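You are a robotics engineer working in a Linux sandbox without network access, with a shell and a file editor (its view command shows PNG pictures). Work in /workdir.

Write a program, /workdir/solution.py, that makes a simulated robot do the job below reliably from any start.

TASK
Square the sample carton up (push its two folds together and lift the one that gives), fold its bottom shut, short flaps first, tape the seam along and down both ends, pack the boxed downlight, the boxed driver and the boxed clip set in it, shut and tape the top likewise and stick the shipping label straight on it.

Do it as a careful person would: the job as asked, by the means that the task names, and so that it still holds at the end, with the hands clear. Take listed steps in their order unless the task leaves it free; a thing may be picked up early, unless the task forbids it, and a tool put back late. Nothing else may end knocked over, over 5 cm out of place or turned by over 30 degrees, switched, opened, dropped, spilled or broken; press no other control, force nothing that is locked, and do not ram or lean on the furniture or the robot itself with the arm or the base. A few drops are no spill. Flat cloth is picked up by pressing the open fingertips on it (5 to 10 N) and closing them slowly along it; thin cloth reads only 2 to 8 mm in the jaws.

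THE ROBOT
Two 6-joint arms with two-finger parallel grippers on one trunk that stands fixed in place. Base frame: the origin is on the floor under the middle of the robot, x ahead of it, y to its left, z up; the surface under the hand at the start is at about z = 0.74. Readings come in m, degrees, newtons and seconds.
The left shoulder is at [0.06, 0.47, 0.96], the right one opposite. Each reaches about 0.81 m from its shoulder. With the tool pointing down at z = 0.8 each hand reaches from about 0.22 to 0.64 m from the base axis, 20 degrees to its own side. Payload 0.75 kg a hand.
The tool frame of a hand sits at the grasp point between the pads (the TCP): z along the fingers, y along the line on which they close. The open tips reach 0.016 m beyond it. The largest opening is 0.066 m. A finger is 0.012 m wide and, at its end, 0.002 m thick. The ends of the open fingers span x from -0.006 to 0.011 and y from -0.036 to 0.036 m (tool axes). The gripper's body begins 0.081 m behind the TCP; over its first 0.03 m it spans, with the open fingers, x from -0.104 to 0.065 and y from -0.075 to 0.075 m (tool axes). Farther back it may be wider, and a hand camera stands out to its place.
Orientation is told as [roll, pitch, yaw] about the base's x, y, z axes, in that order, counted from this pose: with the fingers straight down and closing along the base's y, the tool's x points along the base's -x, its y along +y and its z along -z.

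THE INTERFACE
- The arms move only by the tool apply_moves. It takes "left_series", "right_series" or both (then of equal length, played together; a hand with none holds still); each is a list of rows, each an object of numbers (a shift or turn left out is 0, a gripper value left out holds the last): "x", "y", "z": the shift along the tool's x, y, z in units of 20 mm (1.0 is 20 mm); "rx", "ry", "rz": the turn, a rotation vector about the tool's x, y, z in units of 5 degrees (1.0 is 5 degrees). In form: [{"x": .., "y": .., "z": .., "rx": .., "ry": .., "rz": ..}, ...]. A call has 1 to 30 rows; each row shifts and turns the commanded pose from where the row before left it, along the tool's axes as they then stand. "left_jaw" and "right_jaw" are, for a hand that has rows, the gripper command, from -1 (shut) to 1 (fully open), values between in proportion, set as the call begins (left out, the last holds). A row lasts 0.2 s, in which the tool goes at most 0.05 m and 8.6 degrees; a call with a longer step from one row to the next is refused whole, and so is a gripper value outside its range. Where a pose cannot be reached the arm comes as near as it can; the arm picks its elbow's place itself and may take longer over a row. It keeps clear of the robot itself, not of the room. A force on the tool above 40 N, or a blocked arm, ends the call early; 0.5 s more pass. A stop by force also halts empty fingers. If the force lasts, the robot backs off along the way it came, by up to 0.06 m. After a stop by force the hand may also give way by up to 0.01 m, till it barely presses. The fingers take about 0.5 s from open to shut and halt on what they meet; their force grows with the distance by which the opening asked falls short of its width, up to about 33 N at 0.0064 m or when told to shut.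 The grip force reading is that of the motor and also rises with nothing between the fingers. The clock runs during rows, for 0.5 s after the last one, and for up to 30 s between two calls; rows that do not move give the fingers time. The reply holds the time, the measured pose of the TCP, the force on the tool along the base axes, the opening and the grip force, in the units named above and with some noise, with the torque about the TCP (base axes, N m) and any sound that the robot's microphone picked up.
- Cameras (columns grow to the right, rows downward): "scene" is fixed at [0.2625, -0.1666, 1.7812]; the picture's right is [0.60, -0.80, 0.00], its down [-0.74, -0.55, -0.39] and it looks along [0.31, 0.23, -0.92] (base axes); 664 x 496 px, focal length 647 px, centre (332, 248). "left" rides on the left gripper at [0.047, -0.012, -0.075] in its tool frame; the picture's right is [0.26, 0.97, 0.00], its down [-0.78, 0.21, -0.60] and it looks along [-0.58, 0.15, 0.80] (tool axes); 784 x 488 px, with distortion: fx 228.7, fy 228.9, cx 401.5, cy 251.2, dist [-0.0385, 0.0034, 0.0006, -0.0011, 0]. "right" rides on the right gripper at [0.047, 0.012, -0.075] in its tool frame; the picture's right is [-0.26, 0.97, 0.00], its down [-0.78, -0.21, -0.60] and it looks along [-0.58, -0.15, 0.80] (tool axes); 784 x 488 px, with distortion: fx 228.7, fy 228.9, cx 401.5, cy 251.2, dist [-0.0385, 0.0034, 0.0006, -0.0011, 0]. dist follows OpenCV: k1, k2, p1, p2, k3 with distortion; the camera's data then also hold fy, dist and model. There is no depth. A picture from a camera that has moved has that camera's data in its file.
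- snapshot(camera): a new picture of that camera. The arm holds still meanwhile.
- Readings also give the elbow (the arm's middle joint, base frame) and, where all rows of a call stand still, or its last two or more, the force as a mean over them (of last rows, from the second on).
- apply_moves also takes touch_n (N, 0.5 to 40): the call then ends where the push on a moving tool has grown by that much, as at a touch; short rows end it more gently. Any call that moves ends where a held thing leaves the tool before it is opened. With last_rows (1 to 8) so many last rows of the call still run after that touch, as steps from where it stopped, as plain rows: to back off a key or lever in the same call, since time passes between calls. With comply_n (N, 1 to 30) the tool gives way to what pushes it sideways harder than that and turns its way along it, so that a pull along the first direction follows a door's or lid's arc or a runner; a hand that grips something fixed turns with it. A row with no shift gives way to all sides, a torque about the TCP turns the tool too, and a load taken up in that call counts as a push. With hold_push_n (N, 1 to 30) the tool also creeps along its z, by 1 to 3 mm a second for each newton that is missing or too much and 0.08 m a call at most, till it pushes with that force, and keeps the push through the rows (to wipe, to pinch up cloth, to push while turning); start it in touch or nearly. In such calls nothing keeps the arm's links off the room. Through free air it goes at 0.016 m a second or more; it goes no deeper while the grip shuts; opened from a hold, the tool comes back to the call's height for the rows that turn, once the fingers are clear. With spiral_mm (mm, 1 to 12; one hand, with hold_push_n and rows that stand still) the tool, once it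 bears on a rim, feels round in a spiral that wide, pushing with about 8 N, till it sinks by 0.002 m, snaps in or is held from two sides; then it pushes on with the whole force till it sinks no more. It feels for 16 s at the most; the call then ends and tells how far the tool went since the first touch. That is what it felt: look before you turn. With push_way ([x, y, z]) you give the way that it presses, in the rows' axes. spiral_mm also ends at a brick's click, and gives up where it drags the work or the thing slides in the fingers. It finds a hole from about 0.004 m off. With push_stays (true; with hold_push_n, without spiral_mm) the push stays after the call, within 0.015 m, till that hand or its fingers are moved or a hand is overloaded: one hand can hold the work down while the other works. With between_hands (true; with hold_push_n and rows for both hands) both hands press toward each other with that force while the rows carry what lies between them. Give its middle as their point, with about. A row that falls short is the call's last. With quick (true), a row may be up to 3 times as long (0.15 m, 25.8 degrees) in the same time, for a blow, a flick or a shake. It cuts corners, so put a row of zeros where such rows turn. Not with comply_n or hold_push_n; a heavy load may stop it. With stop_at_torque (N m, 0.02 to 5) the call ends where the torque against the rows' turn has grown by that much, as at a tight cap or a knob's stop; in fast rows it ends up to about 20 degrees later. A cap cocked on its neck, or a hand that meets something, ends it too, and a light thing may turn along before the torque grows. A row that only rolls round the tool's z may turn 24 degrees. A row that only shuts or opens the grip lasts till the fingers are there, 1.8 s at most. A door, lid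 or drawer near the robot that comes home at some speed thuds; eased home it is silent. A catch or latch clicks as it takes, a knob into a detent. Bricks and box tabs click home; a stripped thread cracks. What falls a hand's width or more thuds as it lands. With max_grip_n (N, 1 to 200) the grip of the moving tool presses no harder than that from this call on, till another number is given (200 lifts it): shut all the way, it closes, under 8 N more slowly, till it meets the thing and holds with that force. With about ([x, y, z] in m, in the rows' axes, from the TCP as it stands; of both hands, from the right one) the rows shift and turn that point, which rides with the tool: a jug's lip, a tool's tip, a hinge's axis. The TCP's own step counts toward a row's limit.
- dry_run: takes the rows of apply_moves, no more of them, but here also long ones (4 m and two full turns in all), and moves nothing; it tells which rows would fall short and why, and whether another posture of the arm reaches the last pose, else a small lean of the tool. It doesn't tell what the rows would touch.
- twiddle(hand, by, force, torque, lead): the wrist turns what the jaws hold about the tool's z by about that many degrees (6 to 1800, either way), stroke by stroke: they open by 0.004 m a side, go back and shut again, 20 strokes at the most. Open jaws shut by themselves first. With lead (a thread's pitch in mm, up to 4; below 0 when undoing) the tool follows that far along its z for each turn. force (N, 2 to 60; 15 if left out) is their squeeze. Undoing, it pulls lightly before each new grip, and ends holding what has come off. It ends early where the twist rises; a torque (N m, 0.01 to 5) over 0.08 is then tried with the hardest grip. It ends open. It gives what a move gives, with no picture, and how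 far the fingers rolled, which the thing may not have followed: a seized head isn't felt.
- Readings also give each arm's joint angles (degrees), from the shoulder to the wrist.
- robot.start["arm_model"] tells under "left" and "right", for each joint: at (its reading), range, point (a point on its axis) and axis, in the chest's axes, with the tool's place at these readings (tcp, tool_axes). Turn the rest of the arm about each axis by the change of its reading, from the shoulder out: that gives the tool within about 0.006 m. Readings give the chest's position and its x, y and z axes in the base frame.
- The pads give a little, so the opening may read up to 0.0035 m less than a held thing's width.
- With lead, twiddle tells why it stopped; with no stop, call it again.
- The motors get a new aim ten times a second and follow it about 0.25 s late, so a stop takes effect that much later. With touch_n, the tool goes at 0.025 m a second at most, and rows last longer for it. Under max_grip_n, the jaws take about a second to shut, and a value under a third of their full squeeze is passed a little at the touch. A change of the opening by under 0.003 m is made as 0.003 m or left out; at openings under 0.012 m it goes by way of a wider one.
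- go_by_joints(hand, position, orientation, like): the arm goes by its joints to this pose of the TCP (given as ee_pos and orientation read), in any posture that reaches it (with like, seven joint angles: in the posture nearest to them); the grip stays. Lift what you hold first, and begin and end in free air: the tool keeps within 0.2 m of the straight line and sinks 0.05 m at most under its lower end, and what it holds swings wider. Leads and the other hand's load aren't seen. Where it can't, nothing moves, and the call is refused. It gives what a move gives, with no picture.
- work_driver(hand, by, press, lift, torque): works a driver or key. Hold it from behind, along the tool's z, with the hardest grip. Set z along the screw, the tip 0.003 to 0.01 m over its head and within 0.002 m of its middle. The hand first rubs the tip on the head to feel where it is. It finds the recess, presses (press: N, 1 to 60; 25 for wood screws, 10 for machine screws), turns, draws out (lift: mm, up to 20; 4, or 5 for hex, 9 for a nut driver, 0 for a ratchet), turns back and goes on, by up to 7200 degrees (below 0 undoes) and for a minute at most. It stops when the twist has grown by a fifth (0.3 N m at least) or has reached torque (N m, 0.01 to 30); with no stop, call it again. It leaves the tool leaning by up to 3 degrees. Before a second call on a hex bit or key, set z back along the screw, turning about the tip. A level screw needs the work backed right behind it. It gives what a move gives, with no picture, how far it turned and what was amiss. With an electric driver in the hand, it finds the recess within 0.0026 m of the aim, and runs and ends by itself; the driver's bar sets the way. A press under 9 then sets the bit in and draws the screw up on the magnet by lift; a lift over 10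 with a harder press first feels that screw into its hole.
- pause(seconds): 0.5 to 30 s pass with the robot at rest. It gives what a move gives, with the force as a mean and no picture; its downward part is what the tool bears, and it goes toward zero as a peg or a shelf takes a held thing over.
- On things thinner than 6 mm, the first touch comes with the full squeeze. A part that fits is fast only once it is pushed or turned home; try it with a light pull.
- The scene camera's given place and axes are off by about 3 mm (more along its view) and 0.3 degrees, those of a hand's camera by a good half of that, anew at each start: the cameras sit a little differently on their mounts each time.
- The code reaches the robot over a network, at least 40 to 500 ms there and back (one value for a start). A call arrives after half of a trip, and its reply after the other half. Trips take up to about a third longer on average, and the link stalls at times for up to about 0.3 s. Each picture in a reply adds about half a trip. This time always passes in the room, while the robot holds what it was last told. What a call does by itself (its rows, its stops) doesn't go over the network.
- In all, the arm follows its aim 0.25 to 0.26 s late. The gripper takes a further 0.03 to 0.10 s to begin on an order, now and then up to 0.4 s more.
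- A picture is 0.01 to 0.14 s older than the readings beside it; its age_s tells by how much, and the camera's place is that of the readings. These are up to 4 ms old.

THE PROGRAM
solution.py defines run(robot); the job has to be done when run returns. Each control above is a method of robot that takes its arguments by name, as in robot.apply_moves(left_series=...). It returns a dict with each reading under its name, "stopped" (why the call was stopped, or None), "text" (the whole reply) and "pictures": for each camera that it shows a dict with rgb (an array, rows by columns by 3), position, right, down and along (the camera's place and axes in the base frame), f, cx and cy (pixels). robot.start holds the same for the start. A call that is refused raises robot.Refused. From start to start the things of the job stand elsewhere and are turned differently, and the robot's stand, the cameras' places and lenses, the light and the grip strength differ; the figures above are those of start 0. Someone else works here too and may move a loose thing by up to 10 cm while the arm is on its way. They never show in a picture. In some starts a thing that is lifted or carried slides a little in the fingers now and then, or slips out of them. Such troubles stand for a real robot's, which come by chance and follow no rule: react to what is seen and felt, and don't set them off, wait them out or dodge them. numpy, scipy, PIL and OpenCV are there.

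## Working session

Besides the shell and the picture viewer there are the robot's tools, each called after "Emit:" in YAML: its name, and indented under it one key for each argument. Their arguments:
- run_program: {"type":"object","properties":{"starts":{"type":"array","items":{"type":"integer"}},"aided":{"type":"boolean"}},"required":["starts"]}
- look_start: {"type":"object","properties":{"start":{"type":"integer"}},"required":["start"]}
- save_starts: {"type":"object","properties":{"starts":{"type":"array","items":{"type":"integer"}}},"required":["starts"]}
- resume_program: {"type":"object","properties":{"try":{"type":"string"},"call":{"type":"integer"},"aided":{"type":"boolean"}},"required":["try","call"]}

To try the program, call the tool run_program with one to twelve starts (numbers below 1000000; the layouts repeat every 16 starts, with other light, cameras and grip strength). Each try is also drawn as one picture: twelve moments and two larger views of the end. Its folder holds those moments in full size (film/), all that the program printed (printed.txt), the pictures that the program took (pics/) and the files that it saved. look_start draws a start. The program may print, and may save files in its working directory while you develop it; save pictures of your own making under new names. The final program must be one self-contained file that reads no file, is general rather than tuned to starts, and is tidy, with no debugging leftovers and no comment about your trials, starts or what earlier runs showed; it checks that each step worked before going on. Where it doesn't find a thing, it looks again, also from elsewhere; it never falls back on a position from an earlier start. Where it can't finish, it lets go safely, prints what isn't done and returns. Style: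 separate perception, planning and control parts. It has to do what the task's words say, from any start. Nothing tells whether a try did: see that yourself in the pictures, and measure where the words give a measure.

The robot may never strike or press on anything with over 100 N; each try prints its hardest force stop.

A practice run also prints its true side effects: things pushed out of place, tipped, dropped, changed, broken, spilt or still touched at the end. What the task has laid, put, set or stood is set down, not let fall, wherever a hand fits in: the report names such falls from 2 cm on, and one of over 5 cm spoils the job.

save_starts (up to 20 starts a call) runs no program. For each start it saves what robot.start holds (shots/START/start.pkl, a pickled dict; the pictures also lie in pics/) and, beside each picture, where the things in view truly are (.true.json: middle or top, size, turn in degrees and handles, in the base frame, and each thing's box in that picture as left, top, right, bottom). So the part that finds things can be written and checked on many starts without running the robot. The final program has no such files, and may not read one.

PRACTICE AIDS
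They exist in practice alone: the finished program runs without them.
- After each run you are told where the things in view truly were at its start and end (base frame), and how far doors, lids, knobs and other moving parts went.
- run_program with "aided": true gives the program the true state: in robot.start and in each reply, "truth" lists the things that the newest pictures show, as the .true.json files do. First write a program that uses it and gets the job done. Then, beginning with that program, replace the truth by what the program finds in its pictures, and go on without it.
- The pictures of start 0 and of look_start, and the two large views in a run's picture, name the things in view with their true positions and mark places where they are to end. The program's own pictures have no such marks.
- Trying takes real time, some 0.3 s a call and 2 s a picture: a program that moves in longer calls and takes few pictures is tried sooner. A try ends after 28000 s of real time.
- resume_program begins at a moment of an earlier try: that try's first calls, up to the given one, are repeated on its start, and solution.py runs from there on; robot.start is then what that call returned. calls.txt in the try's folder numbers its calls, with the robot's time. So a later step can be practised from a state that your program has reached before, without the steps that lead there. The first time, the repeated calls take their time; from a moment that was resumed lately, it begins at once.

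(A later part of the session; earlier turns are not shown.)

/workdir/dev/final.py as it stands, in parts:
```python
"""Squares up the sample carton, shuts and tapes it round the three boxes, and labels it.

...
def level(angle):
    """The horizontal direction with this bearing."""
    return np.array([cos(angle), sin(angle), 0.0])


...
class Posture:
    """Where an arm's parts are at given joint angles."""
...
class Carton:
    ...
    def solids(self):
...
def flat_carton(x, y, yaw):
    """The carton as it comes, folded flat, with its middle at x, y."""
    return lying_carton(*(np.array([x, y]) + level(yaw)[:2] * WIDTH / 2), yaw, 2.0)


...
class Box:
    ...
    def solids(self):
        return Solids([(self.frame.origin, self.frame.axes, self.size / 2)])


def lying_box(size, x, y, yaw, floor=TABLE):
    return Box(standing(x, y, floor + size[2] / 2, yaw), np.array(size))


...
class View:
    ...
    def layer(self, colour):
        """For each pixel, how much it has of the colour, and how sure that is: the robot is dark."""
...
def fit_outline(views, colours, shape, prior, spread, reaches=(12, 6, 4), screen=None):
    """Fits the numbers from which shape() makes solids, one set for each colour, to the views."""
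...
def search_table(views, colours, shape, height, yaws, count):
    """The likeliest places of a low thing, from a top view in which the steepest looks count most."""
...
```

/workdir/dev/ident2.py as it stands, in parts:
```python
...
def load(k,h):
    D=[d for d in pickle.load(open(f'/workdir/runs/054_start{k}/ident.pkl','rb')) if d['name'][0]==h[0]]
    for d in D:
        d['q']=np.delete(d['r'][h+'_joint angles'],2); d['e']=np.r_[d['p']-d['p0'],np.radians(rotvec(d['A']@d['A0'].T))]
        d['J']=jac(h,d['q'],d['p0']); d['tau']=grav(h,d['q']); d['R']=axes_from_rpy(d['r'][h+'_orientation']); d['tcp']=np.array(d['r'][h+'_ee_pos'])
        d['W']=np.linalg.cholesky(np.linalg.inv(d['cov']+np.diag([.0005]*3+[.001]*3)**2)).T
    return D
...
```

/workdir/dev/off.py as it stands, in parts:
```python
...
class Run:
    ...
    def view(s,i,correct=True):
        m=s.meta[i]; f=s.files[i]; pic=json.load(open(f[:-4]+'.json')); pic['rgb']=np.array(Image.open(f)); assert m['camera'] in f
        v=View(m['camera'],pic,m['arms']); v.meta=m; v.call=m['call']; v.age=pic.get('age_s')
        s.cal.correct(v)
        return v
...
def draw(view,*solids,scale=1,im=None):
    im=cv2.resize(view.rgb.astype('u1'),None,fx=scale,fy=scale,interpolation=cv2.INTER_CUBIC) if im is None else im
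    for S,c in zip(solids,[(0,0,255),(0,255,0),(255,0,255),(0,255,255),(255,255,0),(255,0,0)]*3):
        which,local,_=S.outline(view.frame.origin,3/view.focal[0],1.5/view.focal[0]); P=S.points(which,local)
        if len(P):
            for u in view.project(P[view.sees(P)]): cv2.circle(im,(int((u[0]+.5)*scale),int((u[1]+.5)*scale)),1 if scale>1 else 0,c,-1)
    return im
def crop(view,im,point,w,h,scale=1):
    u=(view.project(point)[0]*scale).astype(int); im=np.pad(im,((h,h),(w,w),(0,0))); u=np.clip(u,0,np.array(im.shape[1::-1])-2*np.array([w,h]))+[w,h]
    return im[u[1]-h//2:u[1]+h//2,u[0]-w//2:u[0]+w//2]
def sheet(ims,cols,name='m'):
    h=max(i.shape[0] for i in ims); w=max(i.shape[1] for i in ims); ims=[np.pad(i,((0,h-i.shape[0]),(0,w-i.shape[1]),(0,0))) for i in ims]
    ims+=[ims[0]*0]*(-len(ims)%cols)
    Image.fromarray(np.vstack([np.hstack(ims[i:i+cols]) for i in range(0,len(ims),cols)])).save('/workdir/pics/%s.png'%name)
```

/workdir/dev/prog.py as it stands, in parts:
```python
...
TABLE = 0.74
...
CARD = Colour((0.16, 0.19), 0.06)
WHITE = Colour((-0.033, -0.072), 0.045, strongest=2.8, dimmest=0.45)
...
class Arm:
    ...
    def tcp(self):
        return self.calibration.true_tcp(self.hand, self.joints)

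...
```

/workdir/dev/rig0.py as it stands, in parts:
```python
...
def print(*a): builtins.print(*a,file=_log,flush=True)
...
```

```bash
cd /workdir; cat dev/logs.sh; dev/logs.sh 088 . 330; echo; dev/logs.sh 086_start10 . 260 | tail -22; cat dev/off.py
```

```text
#!/bin/bash
# logs.sh RUN [grep-pattern] [width]
for d in $(ls -d /workdir/runs/${1}*); do echo "## $(basename $d)"; grep -E "${2:-.}" $d/log.txt | sed -E 's/np.float64//g; s/ +/ /g; s/\[ /[/g; s/ \]/]/g; s#/workdir/dev/##g' | cut -c1-${3:-230}; done
## 088_start2
266/600 RESUMED 0.15
275/616 C trapped est [388 -40 876] yaw 151.4 th 92 up [99 99 0 0] | true [384 -46 878] yaw 150.9 top [1 1 -100] bb=38 lb=95 rb=94 th=88
275/616 l [325 45 980] miss [2 -1 4 -1 -1 0] F [-1 4 0] op 3 q [80 24 90 -62 74 57] |
278/620 C onward est [388 -40 876] yaw 151.4 th 92 up [99 99 0 0] | true [384 -45 878] yaw 151.1 top [1 1 -100] bb=72 lb=95 rb=94 th=88
278/620 l [315 27 949] miss [1 -1 3 -1 0 0] F [0 4 3] op 3 q [85 42 79 -76 93 45] |
289/675 C seen 121/123 doubt [0.3 0.4 0.2 0.3] est [387 -40 876] yaw 151.1 th 92 up [99 99 0 43] | true [384 -45 877] yaw 151.1 top [1 1 -100] bb=72 lb=95 rb=94 th=88
294/688 C first est [387 -40 876] yaw 151.1 th 92 up [99 99 0 43] | true [383 -46 876] yaw 152.1 top [0 0 -100] bb=88 lb=95 rb=93 th=88
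294/688 l [353 -10 962] miss [-8 -4 1 0 -1 -1] F [-4 1 21] op 63 q [48 17 109 103 31 -49] |
303/707 C longs est [387 -40 876] yaw 151.1 th 92 up [99 99 0 43] | true [408 -28 875] yaw 155.5 top [-1 -2 -100] bb=90 bt=16 fb=90 lb=95 rb=93 th=88
303/707 l [365 -14 933] miss [13 7 1 0 0 2] F [2 6 15] op 66 q [66 26 83 -29 47 54] | r [369 -68 931] miss [3 -2 -1 0 0 0] F [0 -3 10] op 0 q [47 12 104 22 34 31] |
310/716 C seen 38/56 doubt [0.6 0.7 0.4 0.6] est [400 -36 876] yaw 159.0 th 96 up [90 90 90 91] | true [402 -33 876] yaw 154.8 top [0 -1 -100] bb=90 bt=12 fb=90 ft=2 lb=95 rb=93 th=88
310/716 held l [359 -18 934] miss [6 3 1 0 0 1] F [3 -1 8] op 66 q [67 26 82 -30 47 54] |
310/716 END real 64 s

## 086_start10
62/100 cal [464.9 -105.2 83.4] 0.73 [-1.1 -0.4 -0. 4.3 0.2 -2.3] [0.5 0.4 0. -2.2 -0.6 -2.2]
62/100 C flat est [465 -105 746] yaw 83.4 th 2 up [0 0 0 0] | true [464 -102 747] yaw 83.2 top [99 -12 0] th=2
62/100 table 0.18800000000000006 0.496000000000001 [668. 48. 740.]
63/131 === MARK before make_room
67/136 EXC ~~~~~~~~~~~~~^^^^^^^^^^^^^^^^^^^^^
 File "prog.py", line 2079, in transfer
 self.pick_box(hand, name, grip)
 ~~~~~~~~~~~~~^^^^^^^^^^^^^^^^^^
 File "prog.py", line 2093, in pick_box
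 box = self.see_box(name, ("scene", hand))
 File "prog.py", line 1975, in see_box
 raise Trouble(f"the {name} is not to be seen")
prog.Trouble: the downlight is not to be seen
67/136 END real 147 s
"""offline helpers: load the views of a run"""
import sys; sys.path.insert(0,'/workdir/dev')
from prog import *
import prog,pickle,glob,json,time,cmodel,os
from PIL import Image
np.set_printoptions(suppress=True,linewidth=220,precision=1)
def rundir(r): return sorted(glob.glob('/workdir/runs/%s*'%r))[-1] if not r.startswith('/') else r
class Run:
    def __init__(s,r):
        s.dir=rundir(r); d=pickle.load(open(s.dir+'/dev.pkl','rb')); s.job,s.meta,s.moves=d['job'],d['views'],d['moves']; s.cal=s.job.rig.calibration
        s.files=[f for f in sorted(glob.glob(s.dir+'/pics/*.png')) if not os.path.basename(f).startswith('000')][-len(s.meta):]
    def view(s,i,correct=True):
        m=s.meta[i]; f=s.files[i]; pic=json.load(open(f[:-4]+'.json')); pic['rgb']=np.array(Image.open(f)); assert m['camera'] in f
        v=View(m['camera'],pic,m['arms']); v.meta=m; v.call=m['call']; v.age=pic.get('age_s')
        s.cal.correct(v)
        return v
    def at(s,call): return s.view([m['call'] for m in s.meta].index(call))
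    def truth(s,upto=None):
        out={}
        for m in s.meta[:upto]: out.update({t['name']:t for t in m['truth'] or []})
        return out
def draw(view,*solids,scale=1,im=None):
    im=cv2.resize(view.rgb.astype('u1'),None,fx=scale,fy=scale,interpolation=cv2.INTER_CUBIC) if im is None else im
    for S,c in zip(solids,[(0,0,255),(0,255,0),(255,0,255),(0,255,255),(255,255,0),(255,0,0)]*3):
        which,local,_=S.outline(view.frame.origin,3/view.focal[0],1.5/view.focal[0]); P=S.points(which,local)
        if len(P):
            for u in view.project(P[view.sees(P)]): cv2.circle(im,(int((u[0]+.5)*scale),int((u[1]+.5)*scale)),1 if scale>1 else 0,c,-1)
    return im
def crop(view,im,point,w,h,scale=1):
    u=(view.project(point)[0]*scale).astype(int); im=np.pad(im,((h,h),(w,w),(0,0))); u=np.clip(u,0,np.array(im.shape[1::-1])-2*np.array([w,h]))+[w,h]
    return im[u[1]-h//2:u[1]+h//2,u[0]-w//2:u[0]+w//2]
def sheet(ims,cols,name='m'):
    h=max(i.shape[0] for i in ims); w=max(i.shape[1] for i in ims); ims=[np.pad(i,((0,h-i.shape[0]),(0,w-i.shape[1]),(0,0))) for i in ims]
    ims+=[ims[0]*0]*(-len(ims)%cols)
    Image.fromarray(np.vstack([np.hstack(ims[i:i+cols]) for i in range(0,len(ims),cols)])).save('/workdir/pics/%s.png'%name)
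```

```bash
cd /workdir; cat > /tmp/a.py <<'EOF'
from off import *
r=Run('086_start10'); vs=[r.view(i) for i in (-2,-1)]; b=r.job.scene.boxes['downlight']
print(b.frame.origin,b.frame.yaw,b.size,[ (t['centre'],t['yaw']) for m in r.meta[-2:] for t in m['truth'] if 'downl' in t['name']])
for v in ([vs[0]],[vs[1]],vs):
    f=fit_outline(v,[WHITE],lambda p:[lying_box(b.size,*p).solids()],np.r_[b.frame.origin[:2],b.frame.yaw],[0.012,0.012,6]); print(f.numbers*[1e3,1e3,1],f.doubt*[1e3,1e3,1],f.matched,f.expected,[x.tint*100 for x in v],[x.level for x in v])
ims=[]
for v in vs:
    ims.append(crop(v,draw(v,b.solids()),b.frame.origin,300,240)); s,u=v.layer(WHITE); ims.append(crop(v,(np.dstack([s,s*u,u])*255).astype('u1'),b.frame.origin,300,240))
sheet(ims,4)
EOF
./py /tmp/a.py
```

```text
[0.5 0.3 0.8] 27.635741055213032 [0.2 0.1 0. ] [([0.457, 0.318, 0.761], -152.0), ([0.457, 0.318, 0.761], -152.0)]
[456.5 315.9  27.8] [0.4 0.3 0.4] 44 48 [array([ 5.5, 13.5])] [153.61868286132812]
[458.5 313.3  27.5] [0.2 0.1 0.1] 45 84 [array([ 8.5, 16.3])] [155.07635498046875]
[458.1 314.5  28.4] [0.1 0.1 0.1] 83 134 [array([ 5.5, 13.5]), array([ 8.5, 16.3])] [153.61868286132812, 155.07635498046875]
```

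View /workdir/pics/m.png

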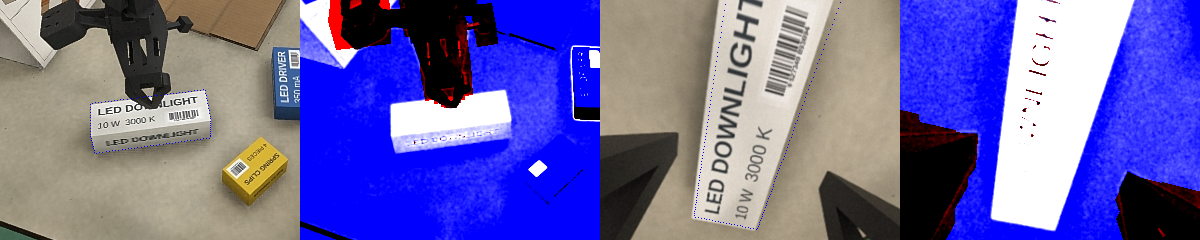

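```bash
cd /workdir; cat > /tmp/a.py <<'EOF'
from off import *
r=Run('086_start1'.replace('t1','t1/').rstrip('/')) if 0 else Run('/workdir/runs/086_start1'); v=r.view(0)
t=[t for t in r.meta[0]['truth'] if t['name']=='sample carton'][0]; yaw=t['yaw']+180; p=np.r_[np.array(t['centre'][:2])-level(yaw)[:2]*0.085,yaw]; print(p*[1e3,1e3,1],v.tint*100,v.level)
sh=lambda v:[flat_carton(*v).solids()]
for g in search_table([v],[CARD],sh,TABLE,np.arange(30,151,4),5)+[p]:
    f=fit_outline([v],[CARD],sh,g,[0.012,0.012,6]); print(g*[1e3,1e3,1],f.numbers*[1e3,1e3,1],f.doubt*[1e3,1e3,1],f.matched,f.expected)
s,u=v.layer(CARD); sheet([draw(v,flat_carton(*p).solids())[60:400,100:560],(np.dstack([s,s*u,u])*255).astype('u1')[60:400,100:560]],2)
EOF
./py /tmp/a.py
```

```text
[422.2 -55.6  55. ] [ 7.3 13.3] 164.97389221191406
[428. -60.  54.] [427.8 -60.3  54.7] [9.8 7.  0.8] 11 11
[ 460. -100.   38.] [468.9 -96.1  40.6] [7.8 8.9 3. ] 5 18
[472. -12. 146.] [474.1  -9.2 145.3] [9.9 6.8 1. ] 11 23
[516. -44. 142.] [517.2 -42.4 142.9] [9.6 7.3 0.9] 12 13
[ 596. -104.  142.] [ 596.6 -103.2  142.7] [9.6 7.5 0.9] 11 11
[422.2 -55.6  55. ] [421.8 -56.2  54.8] [9.8 6.9 0.8] 11 11
```

View /workdir/pics/m.png

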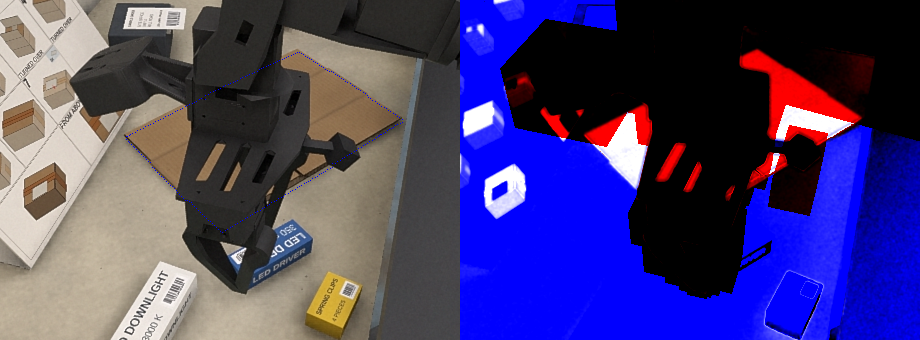

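```bash
cd /workdir; cat > /tmp/a.py <<'EOF'
from off import *
r=Run('/workdir/runs/086_start1'); print(r.meta[0]['arms']); print([Posture(h,q[0]).tcp.origin*1000 for h,q in r.meta[0]['arms'].items()])
EOF
./py /tmp/a.py; cat runs/086_start1/calls.txt | cut -c1-250; head -5 runs/086_start1/log.txt | cut -c1-300; ls runs/086_start1; ls shots/1
```

```text
{'left': (array([ -6.7, -21.1, 100. ,  -0.1, 101.1,  -6.9]), 0.0659), 'right': (array([ -6.8, -21.1,  99.9,  -0.2, 101. ,  -6.8]), 0.0659)}
[array([ 299.9,  498.5, 1119.2]), array([ 300.8, -499.5, 1119.7])]
1 1.7 s go_by_joints
2 3.8 s go_by_joints
3 5.3 s pause
4 5.4 s snapshot
4/5 EXC Traceback (most recent call last):
  File "/workdir/dev/harness.py", line 85, in run
    step(); index+=1
    ~~~~^^
  File "/workdir/dev/prog.py", line 2009, in learn_arms
calls.txt
dev.pkl
film
film.png
log.txt
pics
printed.txt
solution.py
pics
start.pkl
```

```bash
cd /workdir; python3 - <<'EOF'
import json,glob,numpy as np
np.set_printoptions(suppress=True,precision=2)
fs=sorted(glob.glob('shots/*/pics/*scene.json'),key=lambda f:int(f.split('/')[1]))
for f in fs:
    j=json.load(open(f)); p=np.array(j['position']); a=np.array(j['along']); print(f.split('/')[1],p,(p+a*(0.74-p[2])/a[2])[:2],round(j['f']),end=' | ')
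EOF
```

```text
(no output)
```

Emit:
save_starts:
  starts: [16,17,18,19,20,21,22,23,24,25,26,27,28,29,30,31,33,42,49,58]

```text
shots/16: start.pkl, pics/000_scene.true.json, pics/000_right.true.json, pics/000_left.true.json
shots/17: start.pkl, pics/000_scene.true.json, pics/000_right.true.json, pics/000_left.true.json
shots/18: start.pkl, pics/000_scene.true.json, pics/000_right.true.json, pics/000_left.true.json
shots/19: start.pkl, pics/000_scene.true.json, pics/000_right.true.json, pics/000_left.true.json
shots/20: start.pkl, pics/000_scene.true.json, pics/000_right.true.json, pics/000_left.true.json
shots/21: start.pkl, pics/000_scene.true.json, pics/000_right.true.json, pics/000_left.true.json
shots/22: start.pkl, pics/000_scene.true.json, pics/000_right.true.json, pics/000_left.true.json
shots/23: start.pkl, pics/000_scene.true.json, pics/000_right.true.json, pics/000_left.true.json
shots/24: start.pkl, pics/000_scene.true.json, pics/000_right.true.json, pics/000_left.true.json
shots/25: start.pkl, pics/000_scene.true.json, pics/000_right.true.json, pics/000_left.true.json
shots/26: start.pkl, pics/000_scene.true.json, pics/000_right.true.json, pics/000_left.true.json
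shots/27: start.pkl, pics/000_scene.true.json, pics/000_right.true.json, pics/000_left.true.json
shots/28: start.pkl, pics/000_scene.true.json, pics/000_right.true.json, pics/000_left.true.json
shots/29: start.pkl, pics/000_scene.true.json, pics/000_right.true.json, pics/000_left.true.json
shots/30: start.pkl, pics/000_scene.true.json, pics/000_right.true.json, pics/000_left.true.json
shots/31: start.pkl, pics/000_scene.true.json, pics/000_right.true.json, pics/000_left.true.json
shots/33: start.pkl, pics/000_scene.true.json, pics/000_right.true.json, pics/000_left.true.json
shots/42: start.pkl, pics/000_scene.true.json, pics/000_right.true.json, pics/000_left.true.json
shots/49: start.pkl, pics/000_scene.true.json, pics/000_right.true.json, pics/000_left.true.json
shots/58: start.pkl, pics/000_scene.true.json, pics/000_right.true.json, pics/000_left.true.json
```

```bash
cd /workdir; python3 - <<'EOF'
import json,glob,numpy as np
np.set_printoptions(suppress=True,precision=2)
fs=sorted(glob.glob('shots/*/pics/*scene.json'),key=lambda f:int(f.split('/')[1]))
for f in fs[16:]:
    j=json.load(open(f)); p=np.array(j['position']); a=np.array(j['along']); print(f.split('/')[1],p,(p+a*(0.74-p[2])/a[2])[:2],round(j['f']),end=' | ')
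EOF
```

```text
16 [ 0.29 -0.02  1.82] [0.54 0.05] 572 | 17 [ 0.09 -0.87  1.68] [0.56 0.11] 681 | 18 [ 0.19 -0.03  1.82] [ 0.41 -0.01] 559 | 19 [0.02 0.13 1.76] [ 0.45 -0.02] 674 | 20 [0.15 0.09 1.75] [0.42 0.01] 632 | 21 [-0.03  0.77  1.38] [0.5  0.13] 681 | 22 [0.19 0.15 1.8 ] [ 0.51 -0.03] 637 | 23 [ 0.21 -0.08  1.81] [ 0.41 -0.1 ] 601 | 24 [0.07 0.14 1.75] [ 0.44 -0.  ] 621 | 25 [0.09 0.03 1.8 ] [0.41 0.02] 619 | 26 [ 0.22 -0.05  1.77] [0.48 0.05] 649 | 27 [0.13 0.1  1.83] [0.4  0.09] 654 | 28 [0.27 0.24 1.79] [ 0.5  -0.07] 613 | 29 [ 0.2  -0.01  1.84] [ 0.39 -0.  ] 547 | 30 [0.25 0.06 1.82] [0.49 0.05] 502 | 31 [ 0.24 -0.18  1.82] [0.57 0.  ] 660 | 33 [0.22 0.22 1.8 ] [0.5 0.1] 580 | 42 [-0.37 -0.85  2.03] [0.54 0.09] 681 | 49 [-0.07 -1.05  2.03] [0.56 0.12] 681 | 58 [0.11 0.14 2.1 ] [0.47 0.02] 681 | 
```

```bash
cd /workdir; python3 - <<'EOF'
from PIL import Image
import numpy as np
ims=[np.array(Image.open('shots/%d/pics/000_scene.png'%s).convert('RGB').resize((400,300))) for s in (1,10,21,17,42,49)]
Image.fromarray(np.vstack([np.hstack(ims[:3]),np.hstack(ims[3:])])).save('pics/m.png')
EOF
cat dev/src/10_geometry.py | sed -n 60,214p
```

```text
    return math.degrees(math.atan2(vector[1], vector[0]))


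def level(angle):
    """The horizontal direction with this bearing."""
    return np.array([cos(angle), sin(angle), 0.0])


def turn(axis, angle):
    """The rotation by an angle about a unit axis."""
    x, y, z = axis
    k = np.array([[0, -z, y], [z, 0, -x], [-y, x, 0]])
    return np.eye(3) + sin(angle) * k + (1 - cos(angle)) * k @ k


def spin(vector):
    """The rotation that a rotation vector stands for."""
    angle = norm(vector)
    return turn(np.asarray(vector) / angle, angle) if angle > 1e-9 else np.eye(3)


def rotvec(rotation):
    return Rotation.from_matrix(rotation).as_rotvec(degrees=True)


def axes_along(z, x):
    """Axes with this z, and with an x as near to the given one as can be."""
    z = unit(z)
    y = unit(cross(z, x))
    return np.column_stack([cross(y, z), y, z])


class Frame:
    """A place with axes (as columns). As a hand's aim it may carry a force and a torque to exert."""

    def __init__(self, origin=ZERO, axes=np.eye(3), push=ZERO, twist=ZERO):
        self.origin, self.axes = np.array(origin, float), np.array(axes, float)
        self.push, self.twist = np.array(push, float), np.array(twist, float)

    def __matmul__(self, inner):
        return Frame(self.at(inner.origin), self.axes @ inner.axes, self.axes @ inner.push, self.axes @ inner.twist)

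    @property
    def yaw(self):
        return bearing(self.axes[:, 0])

    def at(self, local):
        return self.origin + np.asarray(local, float) @ self.axes.T

    def local(self, point):
        return (np.asarray(point, float) - self.origin) @ self.axes

    def inverse(self):
        return Frame(-self.origin @ self.axes, self.axes.T)

    def shifted(self, shift):
        return Frame(self.origin + shift, self.axes, self.push, self.twist)

    def turned(self, rotation):
        return Frame(self.origin, rotation @ self.axes, self.push, self.twist)

    def nudged(self, change):
        """Shifted by the first three numbers and turned by the last three."""
        return self.shifted(change[:3]).turned(spin(change[3:]))

    def pushing(self, push=ZERO, twist=ZERO):
        return Frame(self.origin, self.axes, push, twist)

    def offset_to(self, other):
        return np.r_[other.origin - self.origin, rotvec(other.axes @ self.axes.T)]

    def blend(self, other, share):
        return self.nudged(share * self.offset_to(other)).pushing(
            self.push + share * (other.push - self.push), self.twist + share * (other.twist - self.twist))


def standing(x, y, z, yaw):
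    return Frame([x, y, z], turn(Z, yaw))


class Solids:
    """A set of blocks, each given as its centre, its axes and its half sizes."""

    def __init__(self, blocks):
        self.centres, self.axes, self.halves = (np.array(part, float) for part in zip(*blocks))

    def __add__(self, other):
        return Solids(self.blocks() + other.blocks())

    def blocks(self):
        return list(zip(self.centres, self.axes, self.halves))

    def placed(self, frame):
        return Solids(zip(frame.at(self.centres), frame.axes @ self.axes, self.halves))

    def points(self, which, local):
        """Points given by a block's number and by coordinates from -1 to 1 within it."""
        return self.centres[which] + np.einsum("nij,nj->ni", self.axes[which], local * self.halves[which])

    def skin(self, spacing=0.02):
        """Points spread over the blocks' faces."""
        points = []
        for centre, axes, half in self.blocks():
            grid = np.array(list(itertools.product(*(np.linspace(-1, 1, int(2 * h / spacing) + 2) for h in half))))
            points.append(centre + (grid[np.abs(grid).max(1) == 1] * half) @ axes.T)
        return np.vstack(points)

    def distance(self, points):
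        """How far each point is from the nearest block; below zero inside one."""
        beyond = np.abs(np.einsum("nbi,bij->nbj", points[:, None] - self.centres, self.axes)) - self.halves
        return (np.linalg.norm(np.maximum(beyond, 0), axis=2) + np.minimum(beyond.max(2), 0)).min(1)

    def hits(self, eye, rays):
        """How far each ray from the eye goes till it meets a block; infinite where it meets none."""
        start = np.einsum("bij,bi->bj", self.axes, eye - self.centres)
        way = np.einsum("bij,ni->nbj", self.axes, rays)
        way = np.where(np.abs(way) < 1e-12, 1e-12, way)
        a, b = (-self.halves - start) / way, (self.halves - start) / way
        near, far = np.minimum(a, b).max(2), np.maximum(a, b).min(2)
        return np.where((near < far) & (near > 0), near, np.inf).min(1)

    def outline(self, eye, spacing, gap):
        """Samples of the outline seen from the eye, as arguments for points(), and the way out at each.

        Spacing and gap are angles of view, in radians; a slit narrower than the gap is no outline.
        """
        which, local, outward = [], [np.zeros((0, 3))], []
        for n, (centre, axes, half) in enumerate(self.blocks()):
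            e = (eye - centre) @ axes
            for k, si, sj in itertools.product(range(3), (-1, 1), (-1, 1)):
                i, j = (k + 1) % 3, (k + 2) % 3
                count = int(2 * half[k] / (spacing * max(norm(e), 0.1)))
                if count and (si * e[i] > half[i]) != (sj * e[j] > half[j]):
                    u = np.zeros((count, 3))
                    u[:, i], u[:, j], u[:, k] = si, sj, (2 * np.arange(count) + 1) / count - 1
                    out = cross(u[0] * half - e, np.eye(3)[k])
                    which += [n] * count
                    local.append(u)
                    outward += [axes @ unit(out * math.copysign(1, out[i] * si + out[j] * sj))] * count
        which, local, outward = np.array(which, int), np.vstack(local), np.reshape(outward, (-1, 3))
        rays = self.points(which, local) - eye
        rays /= np.linalg.norm(rays, axis=1)[:, None]
        free = np.all([np.isinf(self.hits(eye, rays + k * gap * outward)) for k in (0.15, 1.0, 2.5)], axis=0)
        return which[free], local[free], outward[free]


def block(low, high):
    low, high = np.array(low, float), np.array(high, float)
    return (low + high) / 2, np.eye(3), (high - low) / 2


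def disc(x, y, radius, low, high, count=8):
    """An upright cylinder, as blocks that make a polygon."""
    half = [radius, radius * math.tan(math.pi / 2 / count), (high - low) / 2]
    return [([x, y, (low + high) / 2], turn(Z, 180 * k / count), half) for k in range(count)]
```

View /workdir/pics/m.png

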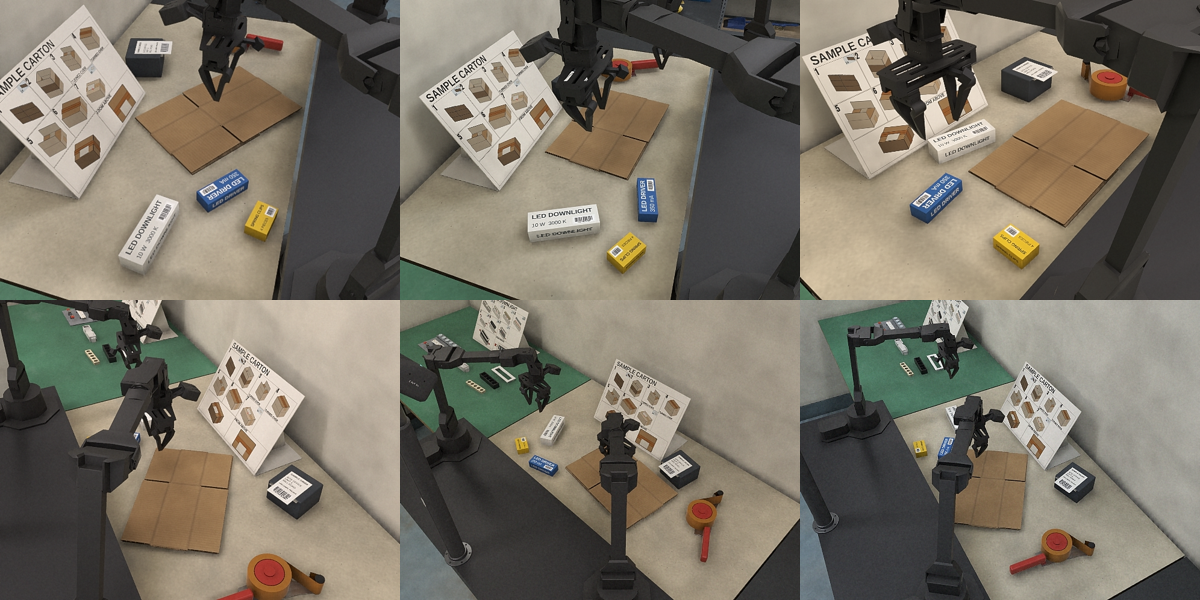

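```bash
cd /workdir; cp -r dev/src /tmp/src_088; sed -n 1,58p dev/src/10_geometry.py; sed -n 290,304p dev/src/60_job.py; cat dev/src/49_plan_label.py; grep -h REFUSED runs/086_start9/log.txt | cut -c1-400; cat dev/build.py
```

```text
"""Squares up the sample carton, shuts and tapes it round the three boxes, and labels it.

The parts, in this order: geometry, the robot's and the things' shapes, perception, planning,
control, and the steps of the job. Units are metres, degrees, newtons and seconds.
"""
import itertools
import math
import re
from dataclasses import dataclass, field, replace

import cv2
import numpy as np
from scipy.ndimage import map_coordinates
from scipy.optimize import least_squares
from scipy.spatial.transform import Rotation


class Trouble(Exception):
    """A step cannot go on as planned."""


class OutOfReach(Trouble):
    """An arm cannot take a pose or follow a path."""


# ======================================================================================
# Geometry
# ======================================================================================

X, Y, Z = np.eye(3)
ZERO = np.zeros(3)
TABLE = 0.74


def sin(angle):
    return math.sin(math.radians(angle))


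def cos(angle):
    return math.cos(math.radians(angle))


def norm(vector):
    return float(np.linalg.norm(vector))


def unit(vector):
    return np.asarray(vector, float) / norm(vector)


def cross(a, b):
    return np.array([a[1] * b[2] - a[2] * b[1], a[2] * b[0] - a[0] * b[2], a[0] * b[1] - a[1] * b[0]])


def wrap(angle, period=360.0):
    return (angle + period / 2) % period - period / 2


        rig, paths = self.rig, {hand: plan.paths(hand) for hand in HANDS}
        for hand, opening in zip(HANDS, (WIDEST, 0.0)):
            self.approach(hand, sum(paths[hand], []), opening)
        for stage, speed in enumerate((0.15, 0.02, 0.06, 0.06)):
            rig.move(**{hand: paths[hand][stage] for hand in HANDS}, speed=speed, settle=stage == 0)
            DEV.peek(self, "tumble %d" % stage)  #dev
        self.park(*HANDS)

    def stand_up(self):
        """Stands the carton on its top flaps."""
        self.tumble(plan_standing_up(self.carton, self.work))
        self.see_upright_carton(upright_carton(*self.work, 90))

    def shut_bottom(self):
        self.fold_short_flaps(156)


# ======================================================================================
# Planning: the label. It is held by the third that overhangs its feeder, which bends up along a hinge.
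# ======================================================================================

LABEL_PLACE = Frame([0.001, 0.042, LID], turn(Z, 180))
LAYING_PITCH, LABEL_DROOPS = 20.0, (15.0, 8.0)
LABEL_OPENING = 0.03


def hinge(label, pitch, up=0.0, ahead=0.0):
    """The frame of a label's overhanging third about its hinge, bent up by the pitch."""
    return label @ Frame([ahead - THIRD / 2, 0, up], turn(Y, pitch))


@dataclass
class LabelGrip:
    """The right fingertips round the label's end. The hand may come in from the side, by the skew."""
    pitch: float
    skew: float

    @property
    def tips(self):
        """The fingertips in the hinge's frame."""
        return Frame([0.001 * sin(self.skew) - 0.025, 0, 0], turn(Z, self.skew) @ axes_along(X, Y))

    def taking(self, label):
        """Down behind the label's end, forward with the lower finger under it, and up till it lies on that finger."""
        there = hinge(label, self.pitch) @ self.tips
        under = there.shifted(-Z * max(0.0, 0.025 * sin(self.pitch) - LABEL_OPENING / 2 * cos(self.pitch) + 0.009))
        behind = under.shifted(-0.032 * unit(there.axes[:, 2] * [1, 1, 0]))
        above = Frame(behind.origin + 0.15 * Z, (hinge(label, LAYING_PITCH) @ self.tips).axes)
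        return [above, behind.shifted(0.04 * Z), behind, under, there]

    def peeling(self, label):
        return [hinge(label, pitch, up, ahead) @ self.tips
                for pitch, up, ahead in ((self.pitch, 0.02, -0.015), (self.pitch, 0.05, -0.025), (LAYING_PITCH, 0.14, -0.03))]

    def laying(self, place):
        """The hinge comes down so that the label's far edge stays where it first touches."""
        slopes = LAYING_PITCH + np.cumsum(LABEL_DROOPS)
        drop, short = THIRD * sum(map(sin, slopes)), THIRD * (2 - sum(map(cos, slopes)))
        return [hinge(place, LAYING_PITCH, up, short * min(up / drop, 1) ** 2) for up in (0.1, 0.062, 0.04, 0.025, 0.012, 0.004)]

    def leaving(self, tips):
        back, across = tips.axes[:, 2], unit(cross(Z, tips.axes[:, 2]))
        return [tips.shifted(up * Z - far * back - aside * across).turned(turn(across, pitch))
                for far, up, aside, pitch in ((0.012, 0, 0, 5), (0.024, 0.005, 0, 11), (0.025, 0.08, 0.12, 10))]


def plan_label_grip(arm, scene, carton):
    """The plainest grip on the label with which the right hand has room both to take and to lay it."""
    skin = hand_solids(LABEL_OPENING).skin(0.015)
    skin = FINGERTIP.local(skin[skin[:, 2] < -0.07])
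    obstacles = scene.obstacles() + Solids([block([0.1, -0.7, 0], [0.9, 0.7, TABLE])]) + carton.solids()

    def merit(grip):
        take, lay = grip.taking(scene.label), [frame @ grip.tips for frame in grip.laying(carton.frame @ LABEL_PLACE)]
        room = min(obstacles.distance(tips.at(skin)).min() for tips in take[2:] + lay[-1:])
        path = take + grip.peeling(scene.label) + lay + grip.leaving(lay[-1])
        return min(room / 0.012, arm.best_spare(path) / 6 if room > 0 else 0.0)

    grips = sorted(itertools.product((16, 22, 28, 34, 40), (0, 15, -15, 30, 45)), key=lambda grip: grip[0] + 0.3 * abs(grip[1]))
    grip = first_good((LabelGrip(*grip) for grip in grips), merit, 1.0)
    DEV.log("   label grip", grip, merit(grip))  #dev
    return grip


def dabbing(label, x, y=0.0, force=0.0, up=0.0):
    """The shut left fingertips on the laid label, leaning away from the right hand."""
    return label @ Frame([x, y, 0.002 + up], leaning(125, 34, 35), -force * Z)
634/1305 REFUSED go_by_joints it found no way there; nothing moved
"""src/*.py -> dev/prog.py (with #dev lines) and dev/final.py (without)"""
import glob,re
src=''.join(open(f).read() for f in sorted(glob.glob('/workdir/dev/src/*.py')))
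open('/workdir/dev/prog.py','w').write(src)
open('/workdir/dev/final.py','w').write(''.join(l for l in src.splitlines(True) if '#dev' not in l))
```

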